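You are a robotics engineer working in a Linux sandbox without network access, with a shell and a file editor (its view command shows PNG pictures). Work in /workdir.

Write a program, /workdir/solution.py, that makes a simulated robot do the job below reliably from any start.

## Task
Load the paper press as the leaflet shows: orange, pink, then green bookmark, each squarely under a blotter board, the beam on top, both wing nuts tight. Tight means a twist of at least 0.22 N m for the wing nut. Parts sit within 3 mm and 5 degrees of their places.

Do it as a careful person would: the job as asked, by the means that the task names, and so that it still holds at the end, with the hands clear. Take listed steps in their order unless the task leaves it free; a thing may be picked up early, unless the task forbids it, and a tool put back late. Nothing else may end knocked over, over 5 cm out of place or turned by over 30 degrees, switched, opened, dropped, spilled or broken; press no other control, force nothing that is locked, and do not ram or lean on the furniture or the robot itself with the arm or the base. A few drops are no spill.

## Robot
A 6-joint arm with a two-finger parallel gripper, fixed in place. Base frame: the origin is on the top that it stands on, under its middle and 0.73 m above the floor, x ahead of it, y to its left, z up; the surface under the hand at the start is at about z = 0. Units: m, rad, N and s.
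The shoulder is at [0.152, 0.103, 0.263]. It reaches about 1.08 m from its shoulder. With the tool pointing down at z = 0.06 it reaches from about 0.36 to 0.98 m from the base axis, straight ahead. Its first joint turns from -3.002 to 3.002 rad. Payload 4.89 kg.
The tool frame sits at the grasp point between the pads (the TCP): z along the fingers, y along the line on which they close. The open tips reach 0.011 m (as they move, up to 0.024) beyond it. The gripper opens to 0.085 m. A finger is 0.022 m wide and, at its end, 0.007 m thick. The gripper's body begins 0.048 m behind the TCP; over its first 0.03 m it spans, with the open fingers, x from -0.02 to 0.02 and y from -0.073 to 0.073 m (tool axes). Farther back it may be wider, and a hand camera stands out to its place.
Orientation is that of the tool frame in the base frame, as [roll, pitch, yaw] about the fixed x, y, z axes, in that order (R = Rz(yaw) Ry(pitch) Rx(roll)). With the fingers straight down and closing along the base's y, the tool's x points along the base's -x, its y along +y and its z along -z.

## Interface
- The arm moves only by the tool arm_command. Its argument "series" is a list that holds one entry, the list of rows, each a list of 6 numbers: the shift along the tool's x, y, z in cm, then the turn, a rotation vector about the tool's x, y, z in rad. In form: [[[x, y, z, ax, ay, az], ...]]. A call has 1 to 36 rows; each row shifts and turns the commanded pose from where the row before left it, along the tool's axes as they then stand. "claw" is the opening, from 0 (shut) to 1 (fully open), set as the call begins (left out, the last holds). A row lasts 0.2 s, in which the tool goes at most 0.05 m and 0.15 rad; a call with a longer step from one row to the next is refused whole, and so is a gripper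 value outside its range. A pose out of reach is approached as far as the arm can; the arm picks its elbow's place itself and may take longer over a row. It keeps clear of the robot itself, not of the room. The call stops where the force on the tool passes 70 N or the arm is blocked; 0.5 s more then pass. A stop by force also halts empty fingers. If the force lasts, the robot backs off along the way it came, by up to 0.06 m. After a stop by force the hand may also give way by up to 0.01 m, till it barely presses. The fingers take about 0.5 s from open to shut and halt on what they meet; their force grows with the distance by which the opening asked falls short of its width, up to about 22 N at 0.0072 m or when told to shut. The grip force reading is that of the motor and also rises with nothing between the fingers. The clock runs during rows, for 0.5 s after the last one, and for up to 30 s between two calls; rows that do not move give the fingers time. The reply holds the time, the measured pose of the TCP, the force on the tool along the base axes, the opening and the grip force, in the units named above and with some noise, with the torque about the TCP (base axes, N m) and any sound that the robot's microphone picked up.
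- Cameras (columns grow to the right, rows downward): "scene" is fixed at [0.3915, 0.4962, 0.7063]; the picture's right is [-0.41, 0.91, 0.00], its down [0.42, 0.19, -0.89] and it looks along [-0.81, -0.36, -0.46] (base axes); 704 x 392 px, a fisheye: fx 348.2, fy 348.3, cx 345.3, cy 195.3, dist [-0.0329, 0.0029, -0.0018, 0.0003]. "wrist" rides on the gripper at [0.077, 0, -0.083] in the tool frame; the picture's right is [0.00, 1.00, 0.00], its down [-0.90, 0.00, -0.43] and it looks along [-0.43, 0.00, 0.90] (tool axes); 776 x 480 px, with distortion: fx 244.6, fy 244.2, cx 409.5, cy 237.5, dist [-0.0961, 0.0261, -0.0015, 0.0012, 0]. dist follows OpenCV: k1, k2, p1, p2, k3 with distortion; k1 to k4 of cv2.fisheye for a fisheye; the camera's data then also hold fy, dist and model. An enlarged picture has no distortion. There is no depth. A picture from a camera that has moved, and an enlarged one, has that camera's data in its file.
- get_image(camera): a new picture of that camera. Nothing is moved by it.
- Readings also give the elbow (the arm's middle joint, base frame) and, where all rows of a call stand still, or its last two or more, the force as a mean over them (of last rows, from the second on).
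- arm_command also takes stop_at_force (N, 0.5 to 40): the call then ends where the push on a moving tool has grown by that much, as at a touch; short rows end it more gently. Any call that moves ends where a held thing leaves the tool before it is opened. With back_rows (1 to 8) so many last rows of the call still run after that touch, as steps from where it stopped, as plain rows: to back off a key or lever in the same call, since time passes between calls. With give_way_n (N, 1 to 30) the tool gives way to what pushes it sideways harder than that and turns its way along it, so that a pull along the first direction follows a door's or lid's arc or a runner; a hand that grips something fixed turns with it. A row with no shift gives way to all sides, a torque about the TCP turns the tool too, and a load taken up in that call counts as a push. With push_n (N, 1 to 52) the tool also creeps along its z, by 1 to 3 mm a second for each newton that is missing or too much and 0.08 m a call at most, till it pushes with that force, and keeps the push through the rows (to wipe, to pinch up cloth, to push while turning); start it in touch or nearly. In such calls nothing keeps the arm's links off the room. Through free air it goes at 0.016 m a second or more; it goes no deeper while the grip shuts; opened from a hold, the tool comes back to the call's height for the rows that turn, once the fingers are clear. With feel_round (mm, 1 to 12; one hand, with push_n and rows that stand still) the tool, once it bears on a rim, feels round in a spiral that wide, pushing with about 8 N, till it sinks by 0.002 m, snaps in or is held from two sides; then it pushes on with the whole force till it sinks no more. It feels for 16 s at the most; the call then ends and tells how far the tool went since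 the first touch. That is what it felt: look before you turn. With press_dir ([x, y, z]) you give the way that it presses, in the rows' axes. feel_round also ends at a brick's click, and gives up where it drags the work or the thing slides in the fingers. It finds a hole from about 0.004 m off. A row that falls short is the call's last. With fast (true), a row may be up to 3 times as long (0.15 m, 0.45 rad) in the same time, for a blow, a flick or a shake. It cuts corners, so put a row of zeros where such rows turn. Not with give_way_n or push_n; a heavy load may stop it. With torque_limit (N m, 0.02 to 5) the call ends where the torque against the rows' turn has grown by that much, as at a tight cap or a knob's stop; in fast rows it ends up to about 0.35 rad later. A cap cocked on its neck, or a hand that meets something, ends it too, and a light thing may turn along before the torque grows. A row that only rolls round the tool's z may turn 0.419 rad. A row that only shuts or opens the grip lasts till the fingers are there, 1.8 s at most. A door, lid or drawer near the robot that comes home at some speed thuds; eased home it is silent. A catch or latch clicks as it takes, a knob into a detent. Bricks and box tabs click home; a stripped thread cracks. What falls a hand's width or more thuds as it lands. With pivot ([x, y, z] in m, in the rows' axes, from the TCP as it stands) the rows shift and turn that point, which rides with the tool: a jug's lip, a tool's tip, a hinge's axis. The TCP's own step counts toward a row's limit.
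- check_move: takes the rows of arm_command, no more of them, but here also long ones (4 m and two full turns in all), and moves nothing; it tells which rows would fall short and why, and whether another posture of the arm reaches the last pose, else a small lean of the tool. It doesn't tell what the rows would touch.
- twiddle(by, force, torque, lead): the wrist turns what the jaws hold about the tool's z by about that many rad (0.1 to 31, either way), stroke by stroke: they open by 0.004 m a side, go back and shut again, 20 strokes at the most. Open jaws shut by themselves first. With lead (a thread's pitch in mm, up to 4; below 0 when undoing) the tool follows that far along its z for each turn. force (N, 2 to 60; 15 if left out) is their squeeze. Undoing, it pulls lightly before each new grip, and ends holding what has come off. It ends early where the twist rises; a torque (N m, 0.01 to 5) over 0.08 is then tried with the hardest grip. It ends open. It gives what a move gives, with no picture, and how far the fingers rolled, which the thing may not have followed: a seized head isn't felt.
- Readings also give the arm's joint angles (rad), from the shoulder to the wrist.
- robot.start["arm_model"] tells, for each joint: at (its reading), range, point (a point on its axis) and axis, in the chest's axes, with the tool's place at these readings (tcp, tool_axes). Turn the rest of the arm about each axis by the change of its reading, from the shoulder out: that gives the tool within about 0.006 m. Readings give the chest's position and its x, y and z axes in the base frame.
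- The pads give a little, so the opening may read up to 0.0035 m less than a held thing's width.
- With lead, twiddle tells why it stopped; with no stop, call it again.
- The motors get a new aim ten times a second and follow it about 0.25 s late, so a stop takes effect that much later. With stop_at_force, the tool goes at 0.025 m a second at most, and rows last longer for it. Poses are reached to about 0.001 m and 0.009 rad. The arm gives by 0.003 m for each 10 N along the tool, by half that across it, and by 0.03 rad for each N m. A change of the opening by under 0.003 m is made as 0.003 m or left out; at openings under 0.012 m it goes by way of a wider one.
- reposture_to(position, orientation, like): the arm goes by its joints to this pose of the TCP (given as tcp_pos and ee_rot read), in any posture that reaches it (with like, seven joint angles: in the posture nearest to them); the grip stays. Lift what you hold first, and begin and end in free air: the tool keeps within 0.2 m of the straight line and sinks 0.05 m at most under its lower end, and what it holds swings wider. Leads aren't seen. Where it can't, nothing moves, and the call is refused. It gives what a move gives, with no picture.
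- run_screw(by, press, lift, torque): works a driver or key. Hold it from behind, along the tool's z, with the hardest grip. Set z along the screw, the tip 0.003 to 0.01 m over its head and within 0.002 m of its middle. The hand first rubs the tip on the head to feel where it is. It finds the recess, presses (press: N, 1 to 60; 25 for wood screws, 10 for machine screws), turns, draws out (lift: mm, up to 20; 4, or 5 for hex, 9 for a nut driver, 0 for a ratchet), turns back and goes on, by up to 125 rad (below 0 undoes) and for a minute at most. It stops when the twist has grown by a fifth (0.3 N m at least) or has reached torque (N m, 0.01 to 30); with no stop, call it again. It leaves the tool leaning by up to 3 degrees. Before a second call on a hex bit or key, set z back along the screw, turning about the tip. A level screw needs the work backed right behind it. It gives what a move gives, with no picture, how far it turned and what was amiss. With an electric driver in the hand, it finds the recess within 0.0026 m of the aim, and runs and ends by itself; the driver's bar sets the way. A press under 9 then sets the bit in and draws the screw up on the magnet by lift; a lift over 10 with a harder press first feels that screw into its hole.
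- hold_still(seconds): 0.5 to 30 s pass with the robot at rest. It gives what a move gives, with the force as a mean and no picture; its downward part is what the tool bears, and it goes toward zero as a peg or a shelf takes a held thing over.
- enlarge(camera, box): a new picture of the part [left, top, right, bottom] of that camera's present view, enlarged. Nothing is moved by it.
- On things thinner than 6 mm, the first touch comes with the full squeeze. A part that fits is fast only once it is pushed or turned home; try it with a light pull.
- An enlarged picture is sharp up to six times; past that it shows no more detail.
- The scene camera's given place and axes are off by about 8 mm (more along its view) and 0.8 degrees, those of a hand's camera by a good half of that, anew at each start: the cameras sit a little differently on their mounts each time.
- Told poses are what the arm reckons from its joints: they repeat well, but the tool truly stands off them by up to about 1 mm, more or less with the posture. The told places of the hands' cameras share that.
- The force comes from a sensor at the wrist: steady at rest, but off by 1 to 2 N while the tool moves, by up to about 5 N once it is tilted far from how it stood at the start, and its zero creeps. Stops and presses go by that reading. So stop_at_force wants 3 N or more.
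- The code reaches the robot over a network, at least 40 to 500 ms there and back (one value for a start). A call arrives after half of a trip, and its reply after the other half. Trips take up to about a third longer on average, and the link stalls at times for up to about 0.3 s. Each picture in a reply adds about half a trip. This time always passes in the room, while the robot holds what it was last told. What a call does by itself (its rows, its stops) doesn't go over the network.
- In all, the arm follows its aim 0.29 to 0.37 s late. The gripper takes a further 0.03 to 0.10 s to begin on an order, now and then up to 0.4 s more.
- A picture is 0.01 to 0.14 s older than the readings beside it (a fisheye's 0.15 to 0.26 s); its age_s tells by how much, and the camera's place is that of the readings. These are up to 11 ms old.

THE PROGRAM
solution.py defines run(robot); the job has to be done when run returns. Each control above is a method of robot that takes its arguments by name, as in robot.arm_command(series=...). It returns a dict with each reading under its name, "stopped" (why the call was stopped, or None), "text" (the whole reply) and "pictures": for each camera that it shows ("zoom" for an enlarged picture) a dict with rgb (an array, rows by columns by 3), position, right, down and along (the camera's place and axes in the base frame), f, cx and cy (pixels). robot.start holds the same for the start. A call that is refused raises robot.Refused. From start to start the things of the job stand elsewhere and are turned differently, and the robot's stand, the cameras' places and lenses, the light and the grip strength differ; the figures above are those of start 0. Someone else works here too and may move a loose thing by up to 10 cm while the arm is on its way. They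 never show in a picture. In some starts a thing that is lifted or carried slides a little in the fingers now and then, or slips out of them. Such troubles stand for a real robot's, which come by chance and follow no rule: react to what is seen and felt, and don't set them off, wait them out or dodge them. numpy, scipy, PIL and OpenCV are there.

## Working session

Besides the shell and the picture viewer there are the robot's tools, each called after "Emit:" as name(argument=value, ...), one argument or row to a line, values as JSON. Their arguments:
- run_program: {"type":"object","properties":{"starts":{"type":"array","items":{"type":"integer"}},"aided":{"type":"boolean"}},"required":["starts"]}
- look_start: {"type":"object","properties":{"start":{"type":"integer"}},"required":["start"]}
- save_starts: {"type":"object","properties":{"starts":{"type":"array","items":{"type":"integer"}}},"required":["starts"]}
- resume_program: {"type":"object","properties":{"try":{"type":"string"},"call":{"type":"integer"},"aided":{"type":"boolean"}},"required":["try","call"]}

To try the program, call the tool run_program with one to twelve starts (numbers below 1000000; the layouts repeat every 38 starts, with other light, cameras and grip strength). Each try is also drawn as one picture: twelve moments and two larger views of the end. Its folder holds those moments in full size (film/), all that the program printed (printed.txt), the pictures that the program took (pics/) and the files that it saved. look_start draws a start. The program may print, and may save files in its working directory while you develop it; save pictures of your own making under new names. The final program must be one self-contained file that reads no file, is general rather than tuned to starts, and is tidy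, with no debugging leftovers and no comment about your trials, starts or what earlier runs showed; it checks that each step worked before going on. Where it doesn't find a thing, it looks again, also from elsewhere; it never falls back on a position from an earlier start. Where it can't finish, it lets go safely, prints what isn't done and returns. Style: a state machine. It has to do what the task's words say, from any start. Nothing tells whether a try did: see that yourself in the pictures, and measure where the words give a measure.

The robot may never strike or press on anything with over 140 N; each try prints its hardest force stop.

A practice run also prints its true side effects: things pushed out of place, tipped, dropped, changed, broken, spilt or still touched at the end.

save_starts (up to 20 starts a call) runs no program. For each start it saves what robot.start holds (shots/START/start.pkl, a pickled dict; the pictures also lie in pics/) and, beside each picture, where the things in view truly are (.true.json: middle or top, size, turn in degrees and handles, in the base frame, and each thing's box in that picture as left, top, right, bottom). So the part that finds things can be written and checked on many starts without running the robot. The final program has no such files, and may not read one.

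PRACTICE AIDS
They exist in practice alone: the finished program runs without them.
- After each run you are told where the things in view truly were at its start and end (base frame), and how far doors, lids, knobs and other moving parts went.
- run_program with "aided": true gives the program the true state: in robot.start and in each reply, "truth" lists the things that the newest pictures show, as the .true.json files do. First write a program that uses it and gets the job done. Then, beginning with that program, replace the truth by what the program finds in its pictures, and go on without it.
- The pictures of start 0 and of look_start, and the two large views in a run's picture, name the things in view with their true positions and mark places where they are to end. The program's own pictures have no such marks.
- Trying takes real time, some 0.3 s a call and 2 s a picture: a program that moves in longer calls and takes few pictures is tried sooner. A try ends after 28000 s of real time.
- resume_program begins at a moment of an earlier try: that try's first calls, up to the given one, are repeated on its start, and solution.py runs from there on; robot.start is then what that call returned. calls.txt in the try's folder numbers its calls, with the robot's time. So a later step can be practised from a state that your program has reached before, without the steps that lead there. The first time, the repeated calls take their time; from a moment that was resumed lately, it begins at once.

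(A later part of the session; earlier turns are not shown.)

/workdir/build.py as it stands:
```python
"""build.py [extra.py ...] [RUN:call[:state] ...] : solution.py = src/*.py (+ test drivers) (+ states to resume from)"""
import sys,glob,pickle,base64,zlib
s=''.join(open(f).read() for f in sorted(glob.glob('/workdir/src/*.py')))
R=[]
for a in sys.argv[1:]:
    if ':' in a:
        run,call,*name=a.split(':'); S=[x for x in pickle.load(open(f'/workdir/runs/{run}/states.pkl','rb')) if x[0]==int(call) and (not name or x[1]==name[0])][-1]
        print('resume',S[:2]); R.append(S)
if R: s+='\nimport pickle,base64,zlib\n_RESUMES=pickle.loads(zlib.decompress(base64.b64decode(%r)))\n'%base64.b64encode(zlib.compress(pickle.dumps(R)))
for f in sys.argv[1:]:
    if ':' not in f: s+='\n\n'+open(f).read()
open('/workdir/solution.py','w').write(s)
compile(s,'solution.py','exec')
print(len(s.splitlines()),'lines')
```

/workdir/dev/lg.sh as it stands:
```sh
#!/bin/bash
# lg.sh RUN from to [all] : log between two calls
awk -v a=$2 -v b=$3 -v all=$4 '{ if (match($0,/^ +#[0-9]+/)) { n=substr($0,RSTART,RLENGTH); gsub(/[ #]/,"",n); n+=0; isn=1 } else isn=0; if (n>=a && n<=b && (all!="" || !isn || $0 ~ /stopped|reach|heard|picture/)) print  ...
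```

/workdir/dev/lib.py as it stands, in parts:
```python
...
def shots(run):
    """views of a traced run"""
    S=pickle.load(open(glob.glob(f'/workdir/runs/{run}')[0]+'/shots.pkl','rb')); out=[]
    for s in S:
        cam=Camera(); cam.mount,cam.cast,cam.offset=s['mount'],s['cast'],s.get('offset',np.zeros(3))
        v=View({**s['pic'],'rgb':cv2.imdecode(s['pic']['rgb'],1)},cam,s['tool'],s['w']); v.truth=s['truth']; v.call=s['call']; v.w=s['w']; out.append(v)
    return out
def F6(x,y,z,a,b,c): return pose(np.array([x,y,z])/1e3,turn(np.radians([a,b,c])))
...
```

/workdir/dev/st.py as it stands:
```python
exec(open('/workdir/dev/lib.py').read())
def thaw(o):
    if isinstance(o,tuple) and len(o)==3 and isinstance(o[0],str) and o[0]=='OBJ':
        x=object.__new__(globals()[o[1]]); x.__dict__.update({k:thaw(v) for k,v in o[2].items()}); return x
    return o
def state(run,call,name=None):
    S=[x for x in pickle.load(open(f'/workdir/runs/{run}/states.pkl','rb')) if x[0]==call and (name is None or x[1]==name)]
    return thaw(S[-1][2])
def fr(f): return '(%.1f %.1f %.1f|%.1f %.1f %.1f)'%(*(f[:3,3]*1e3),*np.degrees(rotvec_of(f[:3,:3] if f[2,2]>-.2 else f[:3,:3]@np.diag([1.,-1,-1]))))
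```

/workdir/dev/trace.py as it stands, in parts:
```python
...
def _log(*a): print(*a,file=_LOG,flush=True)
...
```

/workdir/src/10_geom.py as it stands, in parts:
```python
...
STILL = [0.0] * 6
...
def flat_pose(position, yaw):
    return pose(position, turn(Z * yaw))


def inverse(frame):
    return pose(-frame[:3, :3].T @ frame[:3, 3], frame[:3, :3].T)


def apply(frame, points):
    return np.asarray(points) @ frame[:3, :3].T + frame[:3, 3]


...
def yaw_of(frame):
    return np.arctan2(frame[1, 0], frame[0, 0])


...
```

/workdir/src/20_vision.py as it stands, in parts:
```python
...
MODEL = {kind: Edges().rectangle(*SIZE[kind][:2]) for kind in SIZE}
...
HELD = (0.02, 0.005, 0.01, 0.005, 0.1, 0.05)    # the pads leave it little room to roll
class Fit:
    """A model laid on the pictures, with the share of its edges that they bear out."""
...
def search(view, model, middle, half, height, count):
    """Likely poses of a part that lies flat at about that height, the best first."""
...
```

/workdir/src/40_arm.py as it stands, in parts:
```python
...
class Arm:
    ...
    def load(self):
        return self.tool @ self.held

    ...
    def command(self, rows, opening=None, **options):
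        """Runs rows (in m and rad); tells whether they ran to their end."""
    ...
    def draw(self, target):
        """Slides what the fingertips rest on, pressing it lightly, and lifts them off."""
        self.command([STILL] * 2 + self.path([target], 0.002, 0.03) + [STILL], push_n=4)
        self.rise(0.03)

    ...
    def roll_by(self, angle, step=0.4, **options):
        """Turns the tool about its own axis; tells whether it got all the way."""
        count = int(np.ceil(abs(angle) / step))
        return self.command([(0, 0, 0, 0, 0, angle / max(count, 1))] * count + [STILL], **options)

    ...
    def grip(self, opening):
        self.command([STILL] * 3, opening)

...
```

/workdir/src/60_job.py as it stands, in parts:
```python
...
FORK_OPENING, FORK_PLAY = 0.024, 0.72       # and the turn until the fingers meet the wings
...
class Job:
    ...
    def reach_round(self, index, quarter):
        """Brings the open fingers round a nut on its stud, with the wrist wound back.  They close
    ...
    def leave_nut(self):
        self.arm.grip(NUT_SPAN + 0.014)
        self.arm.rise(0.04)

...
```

```bash
cd /workdir && for r in 058_start235 058_start262 058_start256; do echo $r; n=$(grep -n "STATE tighten" runs/$r/log.txt | head -1 | cut -d: -f1); sed -n "$((n-12)),\$p" runs/$r/log.txt | grep -E "turn_nut|nut_on_stud \(|torque grew" | sed 's/; the commanded pose.*//; s/ mean force.*//' | cut -c1-150; done; cat runs/058_start256/printed.txt | tail -5; ls runs/058_start256
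```

```text
058_start235
  < nut_on_stud (-97.0 0.0 48.6|0.0 0.0 147.1)  (1.5s)
> turn_nut 1 3.8616 0.0600 0.7200
  < turn_nut False (-97.0 0.0 47.4|0.0 0.0 -32.5) (0.0s)
> turn_nut 1 3.8616 0.0600 0.7200
      #464 t777.4 (245.0 -626.7 107.1|-0.2 0.1 48.0) w26.0 g5.1 F[-0.5  0.   0.3] Tz0.150 q6 0.81 stopped in row 21: the torque grew by the amount ask
  < turn_nut True (-97.0 0.0 46.9|0.0 0.0 179.2) (0.0s)
> turn_nut 0 3.8616 0.0600 0.7200
  < turn_nut False (97.0 0.0 47.4|0.0 0.0 -33.8) (0.0s)
> turn_nut 0 3.8616 0.0600 0.7200
      #478 t822.2 (246.3 -433.1 106.9|0.1 0.2 108.3) w27.2 g8.8 F[ 0.6 -0.2  1.3] Tz0.280 q6 -0.20 stopped in row 4: the torque grew by the amount ask
  < turn_nut True (97.0 0.0 47.1|0.0 0.0 -120.4) (0.0s)
> turn_nut 1 3.8616 0.0600 0.7200
      #484 t833.8 (244.9 -625.6 106.8|0.1 -0.1 45.9) w27.6 g8.7 F[0.2 1.3 0.8] Tz0.270 q6 0.85 stopped in row 15: the torque grew by the amount asked
  < turn_nut True (-97.0 0.0 46.9|0.0 0.0 177.7) (0.0s)
> turn_nut 0 3.8616 0.0600 0.7200
      #490 t846.9 (246.2 -433.3 107.1|0.2 0.1 108.5) w26.7 g6.9 F[1.2 0.2 0.9] Tz0.220 q6 -0.20 stopped in row 14: the torque grew by the amount asked
  < turn_nut True (97.0 0.0 47.1|0.0 0.0 -120.4) (0.0s)
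> turn_nut 1 3.8616 0.0600 0.7200
      #496 t858.5 (244.9 -626.9 106.8|-0.1 0.1 46.4) w27.2 g8.4 F[ 0.  -2.   0.6] Tz0.230 q6 0.84 stopped in row 15: the torque grew by the amount ask
  < turn_nut True (-97.0 0.0 46.9|0.0 0.0 177.6) (0.0s)
  < nut_on_stud (97.0 0.0 47.6|0.0 0.0 63.2)  (1.4s)
  < nut_on_stud (-97.0 0.0 47.0|0.0 0.0 1.6)  (1.7s)
058_start262
  < nut_on_stud (-97.0 0.0 47.6|0.0 0.0 111.4)  (1.0s)
> turn_nut 1 3.8616 0.0600 0.7200
  < turn_nut False (-97.0 0.0 47.4|0.0 0.0 -67.9) (0.0s)
> turn_nut 1 3.8616 0.0600 0.7200
      #546 t933.1 (245.7 -576.1 106.7|-0.0 0.2 84.8) w23.9 g1.0 F[ 0.3  0.4 -0.3] Tz0.060 q6 0.18 stopped in row 36: the torque grew by the amount ask
  < turn_nut True (-97.0 0.0 47.1|0.0 0.0 -144.1) (0.0s)
> turn_nut 0 3.8616 0.0600 0.7200
  < turn_nut False (97.0 0.0 47.4|0.0 0.0 -32.8) (0.0s)
> turn_nut 0 3.8616 0.0600 0.7200
      #559 t977.5 (245.0 -382.2 107.2|-0.0 0.2 92.1) w26.4 g6.4 F[ 0.1 -0.4  0.1] Tz0.220 q6 0.09 stopped in row 9: the torque grew by the amount aske
  < turn_nut True (97.0 0.0 47.0|0.0 0.0 -137.1) (0.0s)
> turn_nut 1 3.8616 0.0600 0.7200
      #566 t995.0 (245.8 -575.5 106.1|-0.1 0.1 20.0) w26.4 g8.3 F[0.1 0.6 0.1] Tz0.260 q6 1.31 stopped in row 33: the torque grew by the amount asked
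  < turn_nut True (-97.0 0.0 46.9|0.0 0.0 150.8) (0.0s)
> turn_nut 0 3.8616 0.0600 0.7200
      #572 t1009.0 (245.3 -382.6 106.3|0.1 0.1 92.4) w26.0 g5.9 F[ 1.4 -1.8 -0.2] Tz0.210 q6 0.09 stopped in row 14: the torque grew by the amount ask
  < turn_nut True (97.0 0.0 47.0|0.0 0.0 -136.4) (0.0s)
> turn_nut 1 3.8616 0.0600 0.7200
      #578 t1023.8 (245.5 -576.0 107.0|-0.4 -0.2 -159.2) w25.6 g6.1 F[ 0.3 -0.5 -0.2] Tz0.200 q6 -1.84 stopped in row 14: the torque grew by the amoun
  < turn_nut True (-97.0 0.0 46.9|0.0 0.0 151.8) (0.0s)
  < nut_on_stud (97.0 0.0 46.7|0.0 0.0 45.8)  (1.5s)
  < nut_on_stud (-97.0 0.0 47.3|0.0 0.0 153.8)  (1.5s)
058_start256
  < nut_on_stud (-97.0 0.0 48.7|0.0 0.0 145.4)  (1.8s)
> turn_nut 1 3.8616 0.0600 0.7200
      #463 t777.1 (244.3 -675.8 107.3|0.1 0.0 81.2) w24.8 g0.0 F[-0.1 -1.  -0.6] Tz0.010 q6 0.23 stopped in row 11: the torque grew by the amount aske
  < turn_nut True (-97.0 0.0 47.6|0.0 0.0 32.1) (0.0s)
> turn_nut 0 3.8616 0.0600 0.7200
      #470 t801.1 (244.3 -482.1 106.9|0.1 -0.1 75.1) w25.2 g3.1 F[ 0.8 -0.8 -0.5] Tz0.110 q6 0.36 stopped in row 13: the torque grew by the amount ask
  < turn_nut True (97.0 0.0 47.6|0.0 0.0 26.5) (0.0s)
> turn_nut 1 3.8616 0.0600 0.7200
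      #476 t813.7 (244.5 -676.2 107.7|-0.2 0.0 73.1) w24.8 g2.6 F[-0.2 -0.9  0. ] Tz0.090 q6 0.37 stopped in row 16: the torque grew by the amount ask
  < turn_nut True (-97.0 0.0 47.6|0.0 0.0 24.5) (0.0s)
> turn_nut 0 3.8616 0.0600 0.7200
      #482 t826.0 (244.9 -482.8 106.4|0.2 0.1 72.4) w24.8 g3.0 F[ 0.7 -1.7 -0.4] Tz0.070 q6 0.41 stopped in row 15: the torque grew by the amount aske
  < turn_nut True (97.0 0.0 47.6|0.0 0.0 23.8) (0.0s)
> turn_nut 1 3.8616 0.0600 0.7200
      #488 t838.5 (244.7 -677.1 106.7|0.1 -0.1 70.4) w25.2 g1.6 F[ 1.2 -1.7 -0.5] Tz0.050 q6 0.42 stopped in row 15: the torque grew by the amount ask
  < turn_nut True (-97.0 0.0 47.6|0.0 0.0 21.5) (0.0s)
  < nut_on_stud (97.0 0.0 48.2|0.0 0.0 24.3)  (1.6s)
  < nut_on_stud (-97.0 0.0 48.3|0.0 0.0 22.6)  (1.2s)
The press is loaded and both wing nuts are tight.
calls.txt
film
film.png
log.txt
pics
printed.txt
shots.pkl
solution.py
states.pkl
```

```bash
cd /workdir && cat > dev/t_tight.py <<'EOF'
import glob,re,pickle,sys
rows=[]
for d in sorted(glob.glob('/workdir/runs/0[3-9]*')):
    try: L=open(d+'/log.txt').read().split('\n')
    except: continue
    if not any('STATE finish' in l for l in L): continue
    st=int(d.split('start')[1]); res=[(re.search(r'Tz(\S+)',l)[1],re.search(r' w(\S+)',l)[1]) for l in L if 'torque grew' in l][-5:]
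    yaws=[re.search(r'([\d.]+)\|\S+ \S+ (\S+)\)',l).groups() for l in L if '< nut_on_stud (' in l][-2:]
    g=[float(m[1]) for l in L for m in [re.search(r' w4[01]\.\d g(\S+)',l)] if m][-3:]
    try: T=pickle.load(open(d+'/shots.pkl','rb'))[-1]['truth'] or []
    except: T=[]
    z=[t['foot_top_z'][1] for t in T if t['name'] in('press beam','wing nut')]
    rows.append((st%38,d.split('/')[-1],' '.join(r[0][:4] for r in res),' '.join('%s/%s'%(a,round(float(b))%180) for a,b in yaws),round(max(g or [0])),z))
for r in sorted(rows): print(*r)
EOF
python dev/t_tight.py; python - <<'EOF'
import pickle
T=pickle.load(open('/workdir/runs/058_start256/shots.pkl','rb'))[-1]['truth']
for t in T:
    if 'nut' in t['name']: print(t)
EOF
```

```text
0 035_start0 0.01 0.18 0.10 0.17 0.15 48.3/24 49.0/21 22 [0.078, 0.1, 0.1]
1 033_start1 0.13 0.16 0.20 0.17 0.16  39 [0.077, 0.099, 0.099]
1 044_start39 0.35 0.36 0.38 0.32 0.30 47.3/62 47.5/4 26 [0.077, 0.099, 0.099]
1 058_start229 0.00 0.24 0.19 0.20 0.19 47.8/65 47.7/179 39 [0.077, 0.099, 0.099]
2 044_start116 0.11 0.18 0.21 0.22 0.26 47.7/18 47.4/128 28 [0.078, 0.1, 0.1]
3 042_start41 0.01 0.33 0.02 0.23 0.03 47.8/56 47.5/19 27 [0.077, 0.099, 0.099]
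3 047_start155 0.06 0.26 0.37 0.23 0.23 47.1/47 47.1/2 30 [0.077, 0.099, 0.099]
4 042_start42 0.01 0.23 0.27 0.22 0.26 48.2/62 47.6/159 45 [0.077, 0.099, 0.099]
4 058_start232 0.19 0.23 0.22 0.21 0.22 47.1/30 47.3/2 34 [0.077, 0.099, 0.099]
5 038_start5 0.06 0.25 0.08 0.19 0.14 47.5/20 47.9/24 31 [0.077, 0.099, 0.099]
6 044_start120 -0.0 0.20 0.18 0.17 0.16 47.2/30 47.3/4 32 [0.077, 0.099, 0.099]
6 047_start158 0.13 0.19 0.17 0.18 0.20 48.2/27 47.5/3 25 [0.077, 0.099, 0.099]
7 038_start7 0.02 0.46 0.02 0.42 0.06 47.5/53 47.2/16 42 [0.077, 0.099, 0.099]
7 058_start235 0.15 0.28 0.27 0.22 0.23 47.6/63 47.0/2 20 [0.077, 0.099, 0.099]
8 044_start122 0.26 0.24 0.26 0.31 0.23 47.6/54 47.8/2 23 [0.077, 0.099, 0.099]
9 047_start161 0.18 0.24 0.32 0.35 0.20 46.8/66 47.6/0 39 [0.077, 0.099, 0.099]
10 044_start124 0.19 0.44 0.33 0.28 0.31 48.0/61 47.2/2 23 [0.077, 0.099, 0.099]
10 058_start238 0.14 0.21 0.20 0.21 0.30 47.8/59 47.3/8 35 [0.077, 0.099, 0.099]
11 035_start11 0.09 0.17 0.17 0.07 0.09 47.5/25 47.4/24 22 [0.078, 0.1, 0.1]
11 044_start49 0.03 0.28 0.25 0.27 0.29 47.6/36 47.2/0 22 [0.077, 0.099, 0.099]
12 038_start12 0.04 0.26 0.33 0.20 0.25 47.6/48 47.1/137 32 [0.077, 0.099, 0.099]
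12 047_start164 -0.0 0.24 0.18 0.21 0.19 47.1/42 47.1/2 30 [0.077, 0.099, 0.099]
13 044_start127 0.07 0.41 0.48 0.34 0.35 47.7/51 48.0/14 32 [0.077, 0.099, 0.099]
13 058_start241 0.16 0.23 0.27 0.21 0.36 47.2/64 47.8/3 24 [0.077, 0.099, 0.099]
14 033_start14 0.15 0.23 0.21 0.25 0.27  26 [0.077, 0.099, 0.099]
15 044_start129 0.07 0.09 0.08 0.05 0.00 47.6/23 48.1/13 43 [0.078, 0.1, 0.1]
15 047_start167 0.17 0.33 0.30 0.33 0.36 47.2/64 47.1/2 24 [0.077, 0.099, 0.099]
16 035_start16 0.16 0.27 0.20 0.30 0.20 47.5/50 46.6/14 12 [0.077, 0.099, 0.099]
16 044_start130 0.05 0.41 0.03 0.26 0.11 47.4/54 47.8/18 34 [0.077, 0.099, 0.099]
16 058_start244 0.14 0.20 0.23 0.22 0.28 47.7/62 47.2/2 25 [0.077, 0.099, 0.099]
17 038_start17 0.00 0.19 0.09 0.08 0.10 47.5/25 47.5/18 24 [0.078, 0.1, 0.1]
18 042_start56 -0.0 0.41 0.39 0.36 0.23 47.5/43 47.7/12 33 [0.077, 0.099, 0.099]
18 047_start170 0.18 0.12 0.36 0.35 0.32 47.0/64 46.7/0 42 [0.077, 0.099, 0.099]
19 044_start133 0.00 0.31 0.24 0.35 0.09 46.8/54 48.1/21 36 [0.077, 0.099, 0.099]
19 058_start247 0.04 0.36 0.35 0.33 0.32 47.7/41 47.3/2 37 [0.077, 0.099, 0.099]
21 038_start21 0.00 0.29 0.30 0.19 0.31 47.6/41 46.8/1 40 [0.077, 0.099, 0.099]
21 047_start173 0.18 0.33 0.28 0.26 0.20 47.5/67 47.6/2 25 [0.077, 0.099, 0.099]
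22 042_start60 0.14 0.28 0.31 0.29 0.29 47.8/47 47.1/1 38 [0.077, 0.099, 0.099]
22 058_start250 0.17 0.24 0.21 0.28 0.22 47.3/64 47.4/3 42 [0.077, 0.099, 0.099]
24 038_start24 0.01 0.29 0.09 0.22 0.23 47.6/55 47.5/20 26 [0.077, 0.099, 0.099]
25 058_start253 0.14 0.25 0.21 0.27 0.22 47.2/60 47.7/2 26 [0.077, 0.099, 0.099]
26 044_start64 0.08 0.09 0.19 0.06 0.18 47.8/26 47.8/6 35 [0.078, 0.1, 0.1]
27 038_start27 0.03 0.15 0.13 0.12 0.20 48.4/145 47.9/22 22 [0.078, 0.1, 0.1]
28 035_start28 0.05 0.35 0.16 0.22 0.10 46.7/50 46.6/6 29 [0.077, 0.099, 0.099]
28 058_start256 0.01 0.11 0.09 0.07 0.05 48.2/24 48.3/23 40 [0.078, 0.1, 0.1]
30 042_start68 0.03 0.16 0.07 0.08 0.08 47.6/15 48.2/4 43 [0.078, 0.1, 0.1]
30 047_start182 -0.0 0.25 0.13 0.17 0.08 47.8/55 47.7/23 27 [0.077, 0.099, 0.099]
31 058_start259 0.04 0.25 0.27 0.16 0.19 47.0/42 46.8/1 22 [0.077, 0.099, 0.099]
32 042_start70 0.06 0.41 0.22 0.33 0.19 47.8/53 48.2/22 37 [0.077, 0.099, 0.099]
33 047_start185 0.05 0.23 0.21 0.24 0.26 47.1/15 47.5/0 29 [0.077, 0.099, 0.099]
34 058_start262 0.06 0.22 0.26 0.21 0.20 46.7/46 47.3/154 31 [0.077, 0.099, 0.099]
35 042_start73 0.02 0.31 0.40 0.25 0.27 47.5/50 47.6/13 38 [0.077, 0.099, 0.099]
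36 042_start74 0.07 0.33 0.36 0.24 0.27 47.5/50 47.1/12 27 [0.077, 0.099, 0.099]
37 042_start75 -0.0 0.31 0.44 0.29 0.31 46.4/51 47.1/18 41 [0.077, 0.099, 0.099]
{'name': 'wing nut', 'centre': [0.245, -0.676, 0.089], 'size': [0.041, 0.018, 0.022], 'yaw': -67.0, 'tilt': 0, 'foot_top_z': [0.078, 0.1]}
{'name': 'wing nut', 'centre': [0.245, -0.482, 0.089], 'size': [0.041, 0.018, 0.022], 'yaw': -66.0, 'tilt': 0, 'foot_top_z': [0.078, 0.1]}
```

```bash
cd /workdir && cat > dev/x_static.py <<'EOF'
def _static(s):
    a=s.arm
    for index in (1,0):
        if index==0:
            s.reach_round(0,0); a.grip(FORK_OPENING); a.roll_by(0.6,0.06)
        for i in range(26):
            a.command([(0,0,0,0,0,0.03)]+[STILL]*3)
            if a.torque[2]>0.55: break
        r=a.robot.enlarge(camera='wrist',box=[200,100,600,400])
        _log([(t['name'],t['centre'],t['yaw']) for t in r['truth'] if 'nut' in t['name'] or 'beam'==t['name'][-4:]])
        a.command([STILL]*6)
        s.threaded[index]=inverse(s.press)@flat_pose(apply(s.press,s.threaded[index][:3,3]),yaw_of(a.tool)+FORK_PLAY-np.pi/2+np.pi/2)
    s.leave_nut()
Job.check_nuts=_static
EOF
python build.py 058_start256:488 dev/trace.py dev/x_static.py
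```

```text
resume (488, 'check_nuts')
2131 lines
```

Emit:
resume_program(
  try="058_start256",
  call=488,
  aided=true,
)

```text
start 256: the program ran to its end; ended at 902 s after 40 calls; force stops 0; side effects: none; picture: runs/059_start256/film.png
truly, at the start (base frame, m): press base middle [0.245, -0.58, 0.046], turned -90.0 degrees; orange bookmark middle [0.317, -0.32, 0.017], turned -98.0 degrees; blotter board middle [0.234, -0.861, 0.02], turned -83.0 degrees; pink bookmark middle [0.398, -0.331, 0.017], turned -98.0 degrees; blotter board middle [0.315, -0.851, 0.02], turned -83.0 degrees; green bookmark middle [0.235, -0.309, 0.017], turned -98.0 degrees; blotter board middle [0.396, -0.841, 0.02], turned -83.0 degrees; press beam middle [0.415, -0.58, 0.017], turned -90.0 degrees; wing nut middle [0.144, -0.535, 0.009], turned -141.0 degrees; wing nut middle [0.313, -0.676, 0.008], turned -120.0 degrees; beam rest middle [0.385, -0.58, 0.008], turned -90.0 degrees
truly, at the end (base frame, m): press base middle [0.245, -0.579, 0.046], turned -90.0 degrees; blotter board middle [0.245, -0.579, 0.056], turned -90.0 degrees; blotter board middle [0.244, -0.58, 0.046], turned -90.0 degrees; blotter board middle [0.245, -0.58, 0.036], turned -90.0 degrees; press beam middle [0.245, -0.58, 0.069], turned -90.0 degrees; wing nut middle [0.244, -0.676, 0.089], turned -83.0 degrees; wing nut middle [0.245, -0.482, 0.089], turned -81.0 degrees; beam rest middle [0.385, -0.58, 0.008], turned -90.0 degrees; bookmark rest middle [0.317, -0.32, 0.008], turned -98.0 degrees; press leaflet middle [0.57, -0.588, 0.133], turned -91.0 degrees; blotter rest middle [0.315, -0.851, 0.008], turned -83.0 degrees
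```

```bash
cd /workdir && sed 's/ mean force.*//' runs/059_start256/log.txt | cut -c1-220
```

```text
      #489 t840.1 (244.8 -677.2 107.1|0.1 -0.0 69.1) w25.5 g4.1 F[-0.2 -1.2  0.2] Tz0.260 q6 0.44
      #490 t841.6 (244.8 -677.2 107.1|0.1 0.1 67.7) w25.8 g5.8 F[-0.7 -0.9  0.3] Tz0.380 q6 0.46
      #491 t843.2 (244.8 -677.2 107.0|0.1 0.2 65.9) w25.8 g5.8 F[-0.3 -0.6 -0.4] Tz0.430 q6 0.50
      #492 t844.8 (244.7 -677.3 107.0|0.1 -0.1 64.5) w25.8 g5.7 F[-0.1 -1.1  0.3] Tz0.460 q6 0.52
      #493 t846.4 (244.7 -677.3 107.0|0.1 0.0 62.6) w26.5 g6.2 F[-0.2 -1.1 -0.4] Tz0.450 q6 0.55
      #494 t847.9 (244.7 -677.3 107.0|0.1 0.2 60.8) w26.5 g7.2 F[-0.6  0.1 -0.3] Tz0.480 q6 0.58
      #495 t849.5 (244.6 -677.3 107.0|0.1 0.0 59.2) w26.5 g6.7 F[-0.4 -1.6 -0.6] Tz0.520 q6 0.61
      #496 t851.1 (244.6 -677.3 107.0|0.1 0.0 57.5) w26.5 g7.3 F[ 0.2 -0.6 -0.1] Tz0.510 q6 0.64
      #497 t852.6 (244.6 -677.3 107.0|0.1 0.2 55.8) w26.9 g7.7 F[-0.4 -1.1  0. ] Tz0.520 q6 0.67
      #498 t854.2 (244.5 -677.3 107.0|0.2 0.2 54.2) w26.9 g8.8 F[-0.1 -0.7 -0.5] Tz0.530 q6 0.70
      #499 t855.8 (244.5 -677.4 107.0|0.1 0.2 52.5) w26.9 g8.6 F[-2.6 -2.5 -0.1] Tz0.590 q6 0.73
[('press beam', [0.245, -0.58, 0.069], -90.0), ('wing nut', [0.244, -0.676, 0.089], -82.0), ('wing nut', [0.245, -0.482, 0.089], -66.0)]
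      #501 t858.0 (244.5 -677.3 107.0|0.0 0.1 52.1) w26.9 g9.3 F[-2.6 -3.1 -0.4] Tz0.380 q6 0.74
> reach_round 0 0
      #502 t859.6 (245.4 -677.0 106.5|0.1 0.1 51.6) w52.0 g0.1 F[ 0.2 -0.9 -0.5] Tz-0.020 q6 0.75
      #503 t862.4 (245.4 -482.2 142.8|0.1 -0.2 113.1) w52.0 g0.1 F[-0.4 -0.8 -0.7] Tz-0.020 q6 -0.30 
      #504 t863.5 (244.2 -482.3 125.0|0.2 -0.2 113.0) w52.0 g0.1 F[ 0.1 -1.2 -0.2] Tz-0.010 q6 -0.30 
      #505 t864.7 (244.2 -482.2 125.0|-0.5 -0.1 114.1) w52.0 g0.0 F[ 0.4 -1.  -0.2] Tz0.010 q6 -0.32 
      #506 t866.7 (244.3 -482.2 107.1|-0.5 -0.1 114.1) w52.0 g0.2 F[ 0.1 -1.1 -0.5] Tz-0.010 q6 -0.32 
  < reach_round None  (0.0s)
      #507 t868.3 (244.3 -482.2 107.1|-0.5 -0.1 114.1) w24.1 g0.0 F[ 0.  -1.3 -0.4] Tz-0.010 q6 -0.32
      #508 t871.2 (244.4 -482.1 106.7|-0.1 -0.1 79.6) w24.1 g0.0 F[ 0.  -1.  -0.3] Tz0.000 q6 0.28 
      #509 t872.8 (244.4 -482.1 106.7|-0.1 -0.1 78.2) w24.1 g0.1 F[ 0.3 -1.  -0.6] Tz-0.020 q6 0.31
      #510 t874.4 (244.4 -482.0 107.4|-0.1 -0.1 76.2) w24.1 g0.0 F[ 0.3 -0.7 -0.4] Tz-0.010 q6 0.34
      #511 t876.0 (244.4 -482.0 107.3|-0.1 -0.1 74.7) w24.1 g0.0 F[ 0.7 -1.  -0.3] Tz-0.010 q6 0.37
      #512 t877.5 (244.5 -481.9 107.3|-0.1 -0.2 73.0) w24.5 g0.6 F[1.8 1.4 0.1] Tz0.020 q6 0.40
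      #513 t879.1 (244.5 -481.8 107.2|-0.2 -0.3 71.5) w25.2 g2.5 F[2.  1.1 0.1] Tz0.170 q6 0.42
      #514 t880.7 (244.5 -481.8 107.4|-0.1 0.0 70.1) w25.8 g4.9 F[2.8 1.5 0.1] Tz0.300 q6 0.45
      #515 t882.3 (244.5 -481.9 107.3|-0.1 -0.2 68.4) w26.5 g6.0 F[ 2.5  1.2 -0.1] Tz0.390 q6 0.48
      #516 t883.8 (244.5 -482.0 107.3|-0.1 -0.4 66.6) w26.5 g5.8 F[ 2.2  1.5 -0.4] Tz0.440 q6 0.51
      #517 t885.4 (244.5 -482.0 107.3|-0.1 -0.2 65.0) w26.5 g6.1 F[ 2.1  1.8 -0.2] Tz0.450 q6 0.54
      #518 t887.0 (244.5 -482.0 107.3|-0.1 -0.4 63.3) w26.5 g6.5 F[2.1 1.4 0. ] Tz0.480 q6 0.56
      #519 t888.6 (244.6 -481.9 107.3|-0.1 -0.0 61.7) w26.5 g7.0 F[2.1 2.2 0.2] Tz0.480 q6 0.60
      #520 t890.1 (244.6 -481.9 107.3|-0.1 -0.2 60.0) w26.9 g7.5 F[2.5 1.3 0.1] Tz0.510 q6 0.62
      #521 t891.7 (244.5 -482.0 107.3|-0.1 -0.3 58.5) w26.9 g6.9 F[ 2.3  0.7 -0.7] Tz0.520 q6 0.65
      #522 t893.3 (244.6 -481.8 107.3|-0.1 -0.0 56.7) w26.9 g8.4 F[ 2.7  1.4 -0.6] Tz0.520 q6 0.68
      #523 t895.5 (244.5 -481.8 107.2|-0.2 -0.4 54.8) w27.2 g11.8 F[1.5 2.4 0.5] Tz0.550 q6 0.71
      #524 t897.1 (244.6 -481.8 107.1|-0.2 -0.3 53.3) w27.5 g12.7 F[ 2.5  0.  -0.5] Tz0.610 q6 0.74
[('press beam', [0.245, -0.58, 0.069], -90.0), ('wing nut', [0.244, -0.676, 0.089], -83.0), ('wing nut', [0.245, -0.482, 0.089], -81.0)]
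      #526 t899.3 (244.6 -481.8 107.1|-0.2 -0.3 53.0) w27.2 g12.5 F[ 2.4  0.9 -0.6] Tz0.440 q6 0.74
> leave_nut
      #527 t900.8 (243.9 -482.3 107.2|-0.2 -0.3 52.0) w55.8 g0.0 F[-0.3 -0.8 -0.6] Tz-0.010 q6 0.76
      #528 t902.4 (244.2 -482.7 147.5|-0.2 -0.3 52.0) w55.8 g0.0 F[-0.2 -1.1 -0.7] Tz-0.040 q6 0.76 
  < leave_nut None  (0.0s)
```

```bash
cd /workdir && dev/lg.sh 058_start244 248 300 a | grep -v picture | head -90; echo; dev/lg.sh 058_start250 283 332 a | grep -v picture | head -100
```

```text
 < check_press View (245.2 -429.8 29.9|0.0 0.0 89.9) (0.1s)
 < is_outlined True  (0.0s)
 < is_seated True  (0.1s)
 < check_layer count_layer  (0.1s)
> count_layer
 < count_layer choose  (0.0s)
== STATE find_part at call 248
> find_part
 < find_parts [(420.2 -446.5 11.8|-6.9 -7.4 84.6)]  (2.9s)
> inspect beam (420.2 -446.5 11.8|-6.9 -7.4 84.6)
 #249 t435.6 (402.0 -456.8 139.6|-0.2 0.2 84.7) w59.8 g0.0 F[-0.9 -0.3  0.1] Tz0.010 q6 0.50 
 #251 t437.2 (437.0 -460.5 139.9|-0.2 0.2 84.7) w59.8 g0.0 F[-0.7 -0.2 -0.5] Tz0.000 q6 0.55 
 < inspect (415.7 -446.2 25.8|-6.9 -7.4 84.2)  (0.4s)
 < find_part take_part  (3.3s)
== STATE take_part at call 252
> take_part
 #254 t439.6 (408.2 -446.1 134.2|-6.6 -7.4 84.5) w54.1 g0.0 F[ 0.4 -0.3 -0.4] Tz0.010 q6 0.46 
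 #255 t441.5 (410.6 -446.6 59.2|-7.0 -7.4 84.4) w54.1 g0.0 F[0.  0.  0.2] Tz-0.020 q6 0.46 
 #256 t443.9 (414.7 -446.0 34.3|-7.0 -7.4 84.4) w54.1 g0.2 F[-0.4 -0.1 -0.2] Tz-0.010 q6 0.47 
 #257 t445.6 (414.6 -446.1 34.4|-7.2 -7.5 84.1) w45.6 g24.5 F[-0.5  0.2 -0.2] Tz-0.010 q6 0.47
 ! take_part SETBACK the fingers did not get the beam
== STATE recover at call 257
> recover
> release
 #258 t447.2 (414.6 -446.1 34.4|-7.2 -7.5 84.1) w58.1 g0.0 F[-0.7 -0.1 -0.3] Tz-0.020 q6 0.47
 #259 t448.9 (414.5 -446.0 74.0|-7.2 -7.5 84.1) w58.1 g0.1 F[-0.7 -0.5 -1. ] Tz-0.020 q6 0.47 
 < release None  (0.0s)
 < recover choose  (0.0s)
== STATE find_part at call 259
> find_part
> inspect beam (415.7 -446.2 25.8|-6.9 -7.4 84.2)
 #260 t450.9 (396.8 -456.8 141.5|0.3 0.1 84.3) w60.9 g0.1 F[ 0.1 -0.7 -0.3] Tz-0.010 q6 0.50 
 #262 t452.6 (433.3 -459.6 140.8|0.3 0.1 84.3) w60.9 g0.0 F[-0.3 -0.2 -0.1] Tz-0.020 q6 0.55 
 < inspect (417.3 -446.1 24.8|-6.8 -7.4 84.1)  (0.3s)
 < find_part take_part  (0.3s)
== STATE take_part at call 263
> take_part
 #265 t455.0 (411.0 -436.4 134.1|-13.6 0.0 83.4) w54.1 g0.0 F[ 0.  -0.3 -0.5] Tz-0.010 q6 0.52 
 #266 t456.8 (412.1 -438.9 58.3|-13.5 0.0 83.4) w54.1 g0.0 F[0.  0.  0.3] Tz-0.010 q6 0.52 
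 #267 t458.1 (412.1 -439.0 58.4|-13.5 0.0 83.4) w54.1 g0.2 F[0.2 0.2 0.3] Tz-0.020 q6 0.52 
 #268 t459.4 (412.5 -437.9 59.4|-13.5 0.0 83.4) w54.1 g0.0 F[-0.7 -0.2  0.1] Tz0.010 q6 0.52 
 #269 t460.6 (412.6 -437.9 59.4|-13.4 0.1 82.9) w54.1 g0.1 F[-0.4  0.  -0.2] Tz-0.010 q6 0.53 
 #270 t463.1 (415.8 -443.8 34.6|-13.5 0.2 82.9) w54.1 g0.1 F[0.1 0.5 0.2] Tz-0.020 q6 0.53 
 #271 t464.7 (415.9 -443.9 35.3|-13.5 0.2 82.9) w45.6 g24.6 F[0.7 0.5 2.7] Tz-0.010 q6 0.53
 ! take_part SETBACK the fingers did not get the beam
== STATE recover at call 271
> recover
> release
 #272 t466.4 (415.9 -443.8 34.4|-13.5 0.2 82.9) w57.5 g0.1 F[ 0.4  0.6 -0.8] Tz-0.010 q6 0.53
 #273 t467.9 (416.0 -443.5 74.7|-13.5 0.2 82.9) w57.5 g0.1 F[ 0.4 -0.1 -0.6] Tz-0.010 q6 0.53 
 < release None  (0.0s)
 < recover choose  (0.0s)
== STATE find_part at call 273
> find_part
> inspect beam (417.3 -446.1 24.8|-6.8 -7.4 84.1)
 #274 t469.7 (397.8 -456.4 139.7|-0.2 -0.2 84.3) w60.9 g0.1 F[ 0.1 -0.1 -0.3] Tz-0.010 q6 0.50 
 #276 t471.3 (434.2 -459.5 140.1|-0.1 0.1 84.3) w60.9 g0.0 F[-0.2 -0.4 -0.3] Tz-0.010 q6 0.56 
 < inspect (418.8 -446.0 25.4|0.2 0.4 84.0)  (0.4s)
 < find_part take_part  (0.4s)
== STATE take_part at call 277
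> take_part
 #279 t473.5 (418.2 -446.0 133.9|0.3 0.7 84.3) w53.7 g0.1 F[-0.5 -0.3  0.1] Tz-0.020 q6 0.55 
 #280 t475.1 (419.5 -446.1 59.3|0.3 0.6 84.3) w53.7 g0.1 F[-0.6 -0.5  0. ] Tz-0.010 q6 0.55 
 #281 t477.6 (418.7 -446.0 33.9|0.4 0.1 83.8) w53.7 g0.1 F[-0.6 -0.6  0.1] Tz0.000 q6 0.55 
 #282 t479.3 (418.7 -446.1 34.1|0.4 0.1 83.8) w43.9 g25.0 F[-0.2 -0.8  0.5] Tz-0.020 q6 0.55
 #283 t481.3 (419.0 -445.8 53.8|0.4 0.1 83.8) w43.9 g25.2 F[-0.2 -0.6 -2.1] Tz-0.030 q6 0.55 
 < measure_held 0.0004 (-0.0 0.3 9.1|-0.1 -0.3 -0.3) (0.4s)
 < take_part carry_part  (0.4s)
== STATE carry_part at call 284
> carry_part
> carry (387.2 -429.9 93.9|0.0 0.0 89.9)
 < way_clear True  (0.0s)
 #286 t484.3 (387.7 -430.2 102.7|0.3 -0.3 89.6) w43.9 g25.1 F[ 0.2  0.3 -1.9] Tz-0.010 q6 0.41
 < carry None  (0.0s)
 < is_outlined True  (0.0s)
 < press_is_unchanged True  (0.0s)
 < measure_held 0.0018 (0.4 -0.1 9.3|0.1 -1.2 -0.1) (0.3s)
 < carry_part lay_part  (0.4s)
== STATE lay_part at call 288
> lay_part
> thread_part
> align 0.0360 [0. 0. 0.] (387.5 -430.1 131.2|0.3 -0.3 89.6) (245.3 -430.3 131.2|0.9 -1.0 89.8)
 #289 t487.6 (245.0 -430.4 123.8|0.6 -1.1 89.7) w43.9 g24.6 F[ 0.4 -0.9 -0.8] Tz-0.010 q6 0.12 
 #290 t488.8 (245.0 -430.4 123.4|0.6 -1.1 89.7) w43.9 g24.7 F[ 0.6 -0.8 -0.5] Tz-0.020 q6 0.12 
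 < measure_held 0.0004 (0.4 -0.1 9.2|0.1 -1.1 -0.1) (0.4s)
 < align None  (0.4s)
 #292 t491.9 (245.9 -430.2 112.8|0.6 -1.1 89.7) w43.9 g25.1 F[ 0.3 -0.8 -0.4] Tz-0.010 q6 0.12 
 < measure_held 0.0047 (0.5 0.0 7.0|0.4 -2.5 -0.2) (0.3s)
> align 0.0360 [0. 0. 0.] (245.7 -430.1 128.8|0.6 -1.1 89.7) (245.1 -430.5 128.8|1.7 -2.3 89.8)
 #294 t494.2 (245.9 -430.5 121.2|1.8 -2.0 89.7) w43.9 g24.8 F[ 0.2 -0.2 -0.1] Tz-0.010 q6 0.12 

 #283 t583.8 (414.9 -480.1 59.3|0.1 -0.1 90.1) w54.0 g0.0 F[-0.5  0.  -0.2] Tz0.020 q6 0.41 
 #284 t586.7 (415.1 -480.3 34.4|0.1 -0.1 90.1) w54.0 g0.1 F[ 0.2 -0.3 -0.1] Tz0.030 q6 0.41 
 #285 t588.7 (415.1 -480.3 34.8|-0.0 -0.0 90.2) w44.0 g40.8 F[-0.2  0.5  1.6] Tz-0.020 q6 0.41
 #286 t591.1 (414.8 -479.6 54.3|0.1 -0.1 90.1) w44.0 g41.4 F[ 0.2 -0.1 -2.2] Tz0.000 q6 0.41 
 < measure_held 0.0009 (0.9 -1.0 9.3|-0.0 -0.5 0.2) (0.4s)
 < take_part carry_part  (0.5s)
== STATE carry_part at call 287
> carry_part
> carry (386.7 -480.0 93.9|0.0 0.0 90.1)
 < way_clear True  (0.0s)
 #289 t595.2 (387.3 -481.3 103.2|0.3 -0.3 90.1) w44.0 g41.8 F[ 0.3  0.4 -1.1] Tz0.010 q6 0.36
 < carry None  (0.0s)
 < is_outlined True  (0.0s)
 < press_is_unchanged True  (0.1s)
 < measure_held 0.0022 (0.7 -0.4 8.4|-0.2 -1.2 -0.1) (0.6s)
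 < carry_part lay_part  (0.7s)
== STATE lay_part at call 291
> lay_part
> thread_part
> align 0.0360 [0. 0. 0.] (387.3 -481.1 130.3|0.3 -0.3 90.1) (245.2 -481.0 130.3|1.1 -0.8 90.0)
 #292 t600.1 (244.9 -481.2 122.4|0.9 -0.6 90.2) w44.0 g41.5 F[ 0.4  0.2 -1.2] Tz0.010 q6 0.10 
 < measure_held 0.0096 (1.4 0.6 3.9|-0.2 -4.2 -0.7) (0.6s)
 #294 t603.2 (244.6 -481.9 118.6|2.9 -3.0 89.7) w44.0 g42.2 F[ 3.  -0.3 -0.4] Tz0.240 q6 0.10 
 #295 t604.7 (245.0 -482.0 117.4|3.2 -3.4 89.6) w44.0 g41.3 F[ 2.3  0.2 -0.4] Tz0.190 q6 0.10 
 #296 t606.3 (244.9 -481.6 117.1|3.3 -3.0 89.7) w44.0 g41.2 F[ 3.6 -0.9 -1.1] Tz0.350 q6 0.11 
 #297 t607.9 (244.3 -481.6 117.5|3.4 -3.3 90.0) w44.0 g41.6 F[ 5.3  0.  -1.8] Tz0.510 q6 0.10 
 < measure_held 0.0017 (0.9 0.9 3.1|-0.3 -3.7 -0.7) (0.7s)
 #299 t610.9 (243.7 -481.3 117.2|3.0 -2.9 89.9) w44.0 g41.7 F[ 5.7 -2.2 -2.7] Tz0.530 q6 0.10 
 #300 t612.6 (243.7 -481.3 117.2|3.1 -2.8 89.8) w44.0 g41.9 F[ 5.5 -2.3 -2.5] Tz0.520 q6 0.10 
 < measure_held 0.0049 (1.3 1.3 1.0|-0.3 -5.3 -1.1) (0.5s)
 < align None  (1.8s)
 #302 t615.5 (243.7 -481.4 115.7|3.3 -3.2 89.6) w44.0 g41.8 F[ 3.2 -0.8 -2.4] Tz0.330 q6 0.10 stopped in row 3: FORCE
 #303 t617.2 (243.7 -481.7 115.6|3.7 -3.5 89.7) w44.0 g41.6 F[ 3.1 -1.1 -2. ] Tz0.340 q6 0.10 stopped in row 4: FORCE
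> align 0.0360 [0. 0. 0.] (243.7 -481.7 122.8|3.7 -3.5 89.7) (243.4 -481.5 122.8|4.5 -3.9 88.9)
 #304 t619.2 (243.8 -481.5 116.6|4.2 -3.4 88.2) w44.0 g41.4 F[ 4.9 -1.4  1.2] Tz0.460 q6 0.13 
 #305 t620.9 (242.8 -481.8 114.4|4.6 -3.9 88.8) w44.0 g41.7 F[ 3.  -2.1  0.8] Tz0.310 q6 0.12 
 #306 t622.5 (242.8 -481.8 114.3|4.6 -3.9 88.8) w44.0 g41.9 F[ 3.2 -2.1  0.3] Tz0.300 q6 0.12 
 #307 t624.1 (243.1 -481.8 114.4|4.6 -4.0 88.5) w44.0 g42.0 F[ 2.7 -5.8 -2.3] Tz0.260 q6 0.12 
 < measure_held 0.0006 (1.1 1.2 0.8|-0.4 -5.1 -1.1) (0.1s)
 < align None  (0.1s)
 #309 t626.7 (243.0 -481.7 112.0|4.7 -3.9 88.6) w44.0 g42.1 F[ 1.2 -4.8 -3. ] Tz0.110 q6 0.12 stopped in row 4: FORCE
 #310 t628.7 (243.0 -481.7 109.8|4.4 -3.7 88.6) w44.0 g41.6 F[ 0.3 -0.7 -1.5] Tz-0.010 q6 0.12 stopped in row 5: FORCE
> align 0.0360 [1. 0. 0.] (243.0 -481.7 122.7|4.4 -3.7 88.6) (243.5 -481.2 122.7|4.3 -3.7 88.9)
 #311 t630.7 (244.7 -481.4 115.1|4.2 -3.6 88.5) w44.0 g41.4 F[-0.1 -0.8 -1. ] Tz0.020 q6 0.13 
 < measure_held 0.0058 (1.3 0.3 4.3|-0.5 -3.7 -0.6) (0.5s)
 #313 t633.6 (244.8 -481.0 117.2|3.6 -2.9 88.6) w44.0 g41.5 F[-3.   0.2 -3.2] Tz-0.290 q6 0.13 
 #314 t635.2 (244.2 -481.4 117.4|3.6 -2.4 89.2) w44.0 g41.3 F[-5.5  1.4 -3. ] Tz-0.520 q6 0.12 
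 #315 t636.8 (245.4 -481.8 118.6|3.6 -2.4 89.2) w44.0 g41.5 F[-5.8  0.9 -2.6] Tz-0.520 q6 0.12 
 < measure_held 0.0021 (1.4 0.3 3.5|-0.5 -4.5 -0.7) (0.5s)
 #317 t639.6 (245.4 -482.1 119.1|3.7 -2.6 89.2) w44.0 g41.6 F[-5.7  0.3 -0.2] Tz-0.530 q6 0.12 
 #318 t641.2 (246.1 -482.2 117.7|3.7 -2.3 89.0) w44.0 g41.6 F[-6.9  0.4  1. ] Tz-0.640 q6 0.13 
 #319 t642.8 (245.9 -482.0 117.3|3.6 -3.2 89.1) w44.0 g41.8 F[-6.5 -0.9  0.7] Tz-0.570 q6 0.12 
 < measure_held 0.0126 (1.1 -1.3 9.7|-0.7 -0.7 0.4) (0.5s)
 < align None  (1.5s)
 #321 t646.0 (246.7 -481.1 114.2|2.3 -1.7 89.9) w44.0 g41.1 F[ 0.2 -0.1 -1.1] Tz0.010 q6 0.11 stopped in row 4: FORCE
 #322 t647.7 (246.3 -481.3 114.4|1.3 0.1 90.2) w44.0 g41.9 F[-3.2  0.3  0. ] Tz0.000 q6 0.11 
 < measure_held 0.0010 (1.2 -1.2 10.2|-0.5 -1.0 0.4) (0.5s)
 < thread_part None  (3.9s)
 #324 t650.6 (246.1 -481.4 112.1|1.2 -0.1 90.2) w44.0 g41.2 F[-0.3  0.2 -1.8] Tz0.000 q6 0.11 stopped in row 3: FORCE
 #325 t654.3 (246.0 -481.5 102.5|1.2 0.1 90.2) w44.0 g41.4 F[-3.5  1.1  0.6] Tz-0.010 q6 0.11
 #326 t656.3 (246.0 -481.2 92.4|1.2 -0.1 90.2) w44.0 g41.7 F[-0.5 -0.2 -1.5] Tz-0.010 q6 0.11 stopped in row 5: FORCE
 #327 t659.9 (246.2 -481.3 86.9|0.7 0.3 90.2) w44.0 g41.9 F[-0.6  2.7  2.9] Tz-0.020 q6 0.11
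 #328 t661.5 (246.0 -481.3 86.7|0.7 0.4 90.3) w44.0 g41.3 F[-1.1  3.6  3.9] Tz-0.180 q6 0.10 
 #329 t662.8 (246.0 -481.3 86.6|0.8 0.3 90.4) w44.0 g41.5 F[-1.4  3.3  3.7] Tz-0.180 q6 0.10 
 #330 t665.7 (246.0 -481.3 86.8|0.6 0.4 90.4) w58.0 g0.2 F[-0.1 -0.1 -0.4] Tz0.020 q6 0.10
 < lay_part check_layer  (3.9s)
== STATE check_layer at call 330
> check_layer
 #331 t667.6 (245.4 -499.3 163.0|0.6 -0.7 90.4) w70.0 g0.1 F[-0.2  0.5 -0.6] Tz-0.010 q6 0.09 
 < check_press View (244.4 -480.0 29.9|0.0 0.0 90.0) (0.1s)
 < is_outlined True  (0.0s)
 < is_seated True  (0.0s)
 < check_layer count_layer  (0.1s)
> count_layer
 < count_layer choose  (0.0s)
== STATE find_nut at call 332
> find_nut
> inspect_nut [  60. -528.   11.]
```

```bash
cd /workdir && cat dev/replay.py dev/mont.py | head -50; cat > dev/t_held.py <<'EOF'
exec(open('/workdir/dev/st.py').read())
ims=[]
for run,call,good,bad in (('058_start250',293,(0.7,-0.4,9.3,-.2,-.6,-.1),(1.4,.6,3.9,-.2,-4.2,-.7)),('058_start244',293,(0.4,-0.1,9.2,.1,-1.1,-.1),(.5,0,7,.4,-2.5,-.2))):
    v=[v for v in shots(run) if v.call==call][0]
    print([ (t['centre'],t['tilt'],t['foot_top_z']) for t in v.truth if t['name']=='press beam'], fr(v.tool))
    for h in (good,bad):
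        H=F6(*h); H[:3,:3]=H[:3,:3]@np.diag([1.,-1,-1])
        f=Fit([v],MODEL['beam'],v.tool@H,HELD,()); print(fr(f.frame),f.score,f.sides)
        im=draw(v,[f]); ims.append(cv2.resize(im,None,fx=700/im.shape[0],fy=700/im.shape[0]))
cv2.imwrite('pics/m.png',np.hstack(ims)[...,::-1])
EOF
python dev/t_held.py
```

```text
exec(open('/workdir/dev/lib.py').read())
import re,os
def thaw(o):
    if isinstance(o,tuple) and len(o)==3 and isinstance(o[0],str) and o[0]=='OBJ':
        x=object.__new__(globals()[o[1]]); x.__dict__.update({k:thaw(v) for k,v in o[2].items()}); return x
    return o
def states(pat,name):
    """(run, call, job, shots taken during that state)"""
    for d in sorted(glob.glob('/workdir/runs/%s*'%pat)):
        if not os.path.exists(d+'/states.pkl'): continue
        S=pickle.load(open(d+'/states.pkl','rb')); P=pickle.load(open(d+'/shots.pkl','rb'))
        for i,(c,n,o) in enumerate(S):
            if n==name:
                end=S[i+1][0] if i+1<len(S) else 1e9
                yield d.split('/')[-1],c,thaw(o),[s for s in P if c<s['call']<=end]
import sys,pickle,numpy as np,cv2
def mont(ims,cols,out,scale=1.0,labels=None):
    h=int(max(i.shape[0] for i in ims)*scale);w=int(max(i.shape[1] for i in ims)*scale)
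    rows=(len(ims)+cols-1)//cols
    M=np.zeros((rows*h,cols*w,3),np.uint8)
    for k,i in enumerate(ims):
        if i.ndim==2: i=np.dstack([i]*3)
        i=np.ascontiguousarray(i.astype(np.uint8))
        if scale!=1: i=cv2.resize(i,(int(i.shape[1]*scale),int(i.shape[0]*scale)),interpolation=cv2.INTER_AREA if scale<1 else cv2.INTER_CUBIC)
        if labels: cv2.putText(i,str(labels[k]),(3,14),0,0.5,(255,255,0),1)
        M[(k//cols)*h:(k//cols)*h+i.shape[0],(k%cols)*w:(k%cols)*w+i.shape[1]]=i
    cv2.imwrite(out,M[...,::-1])
def pic(r): return list(r['pictures'].values())[0]
if __name__=='__main__':
    S=pickle.load(open(sys.argv[1],'rb'))
    print([t for t,_ in S])
    S=[s for s in S if any(s[0].startswith(p) for p in sys.argv[4:])]
    mont([pic(r)['rgb'] for _,r in S],int(sys.argv[2]),'pics/m.png',float(sys.argv[3]),[t for t,_ in S])
[([0.245, -0.481, 0.104], 1, [0.093, 0.115])] (244.8 -481.2 122.0|0.9 -0.6 90.2)
(244.4 -480.3 112.7|0.3 -0.2 90.3) 0.5111111111111111 [0.   1.   0.25 0.92]Traceback (most recent call last):
  File "/workdir/dev/t_held.py", line 9, in <module>
    im=draw(v,[f]); ims.append(cv2.resize(im,None,fx=700/im.shape[0],fy=700/im.shape[0]))
  File "<string>", line 12, in draw
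TypeError: Matches.agree() missing 1 required positional argument: 'tolerance'
```

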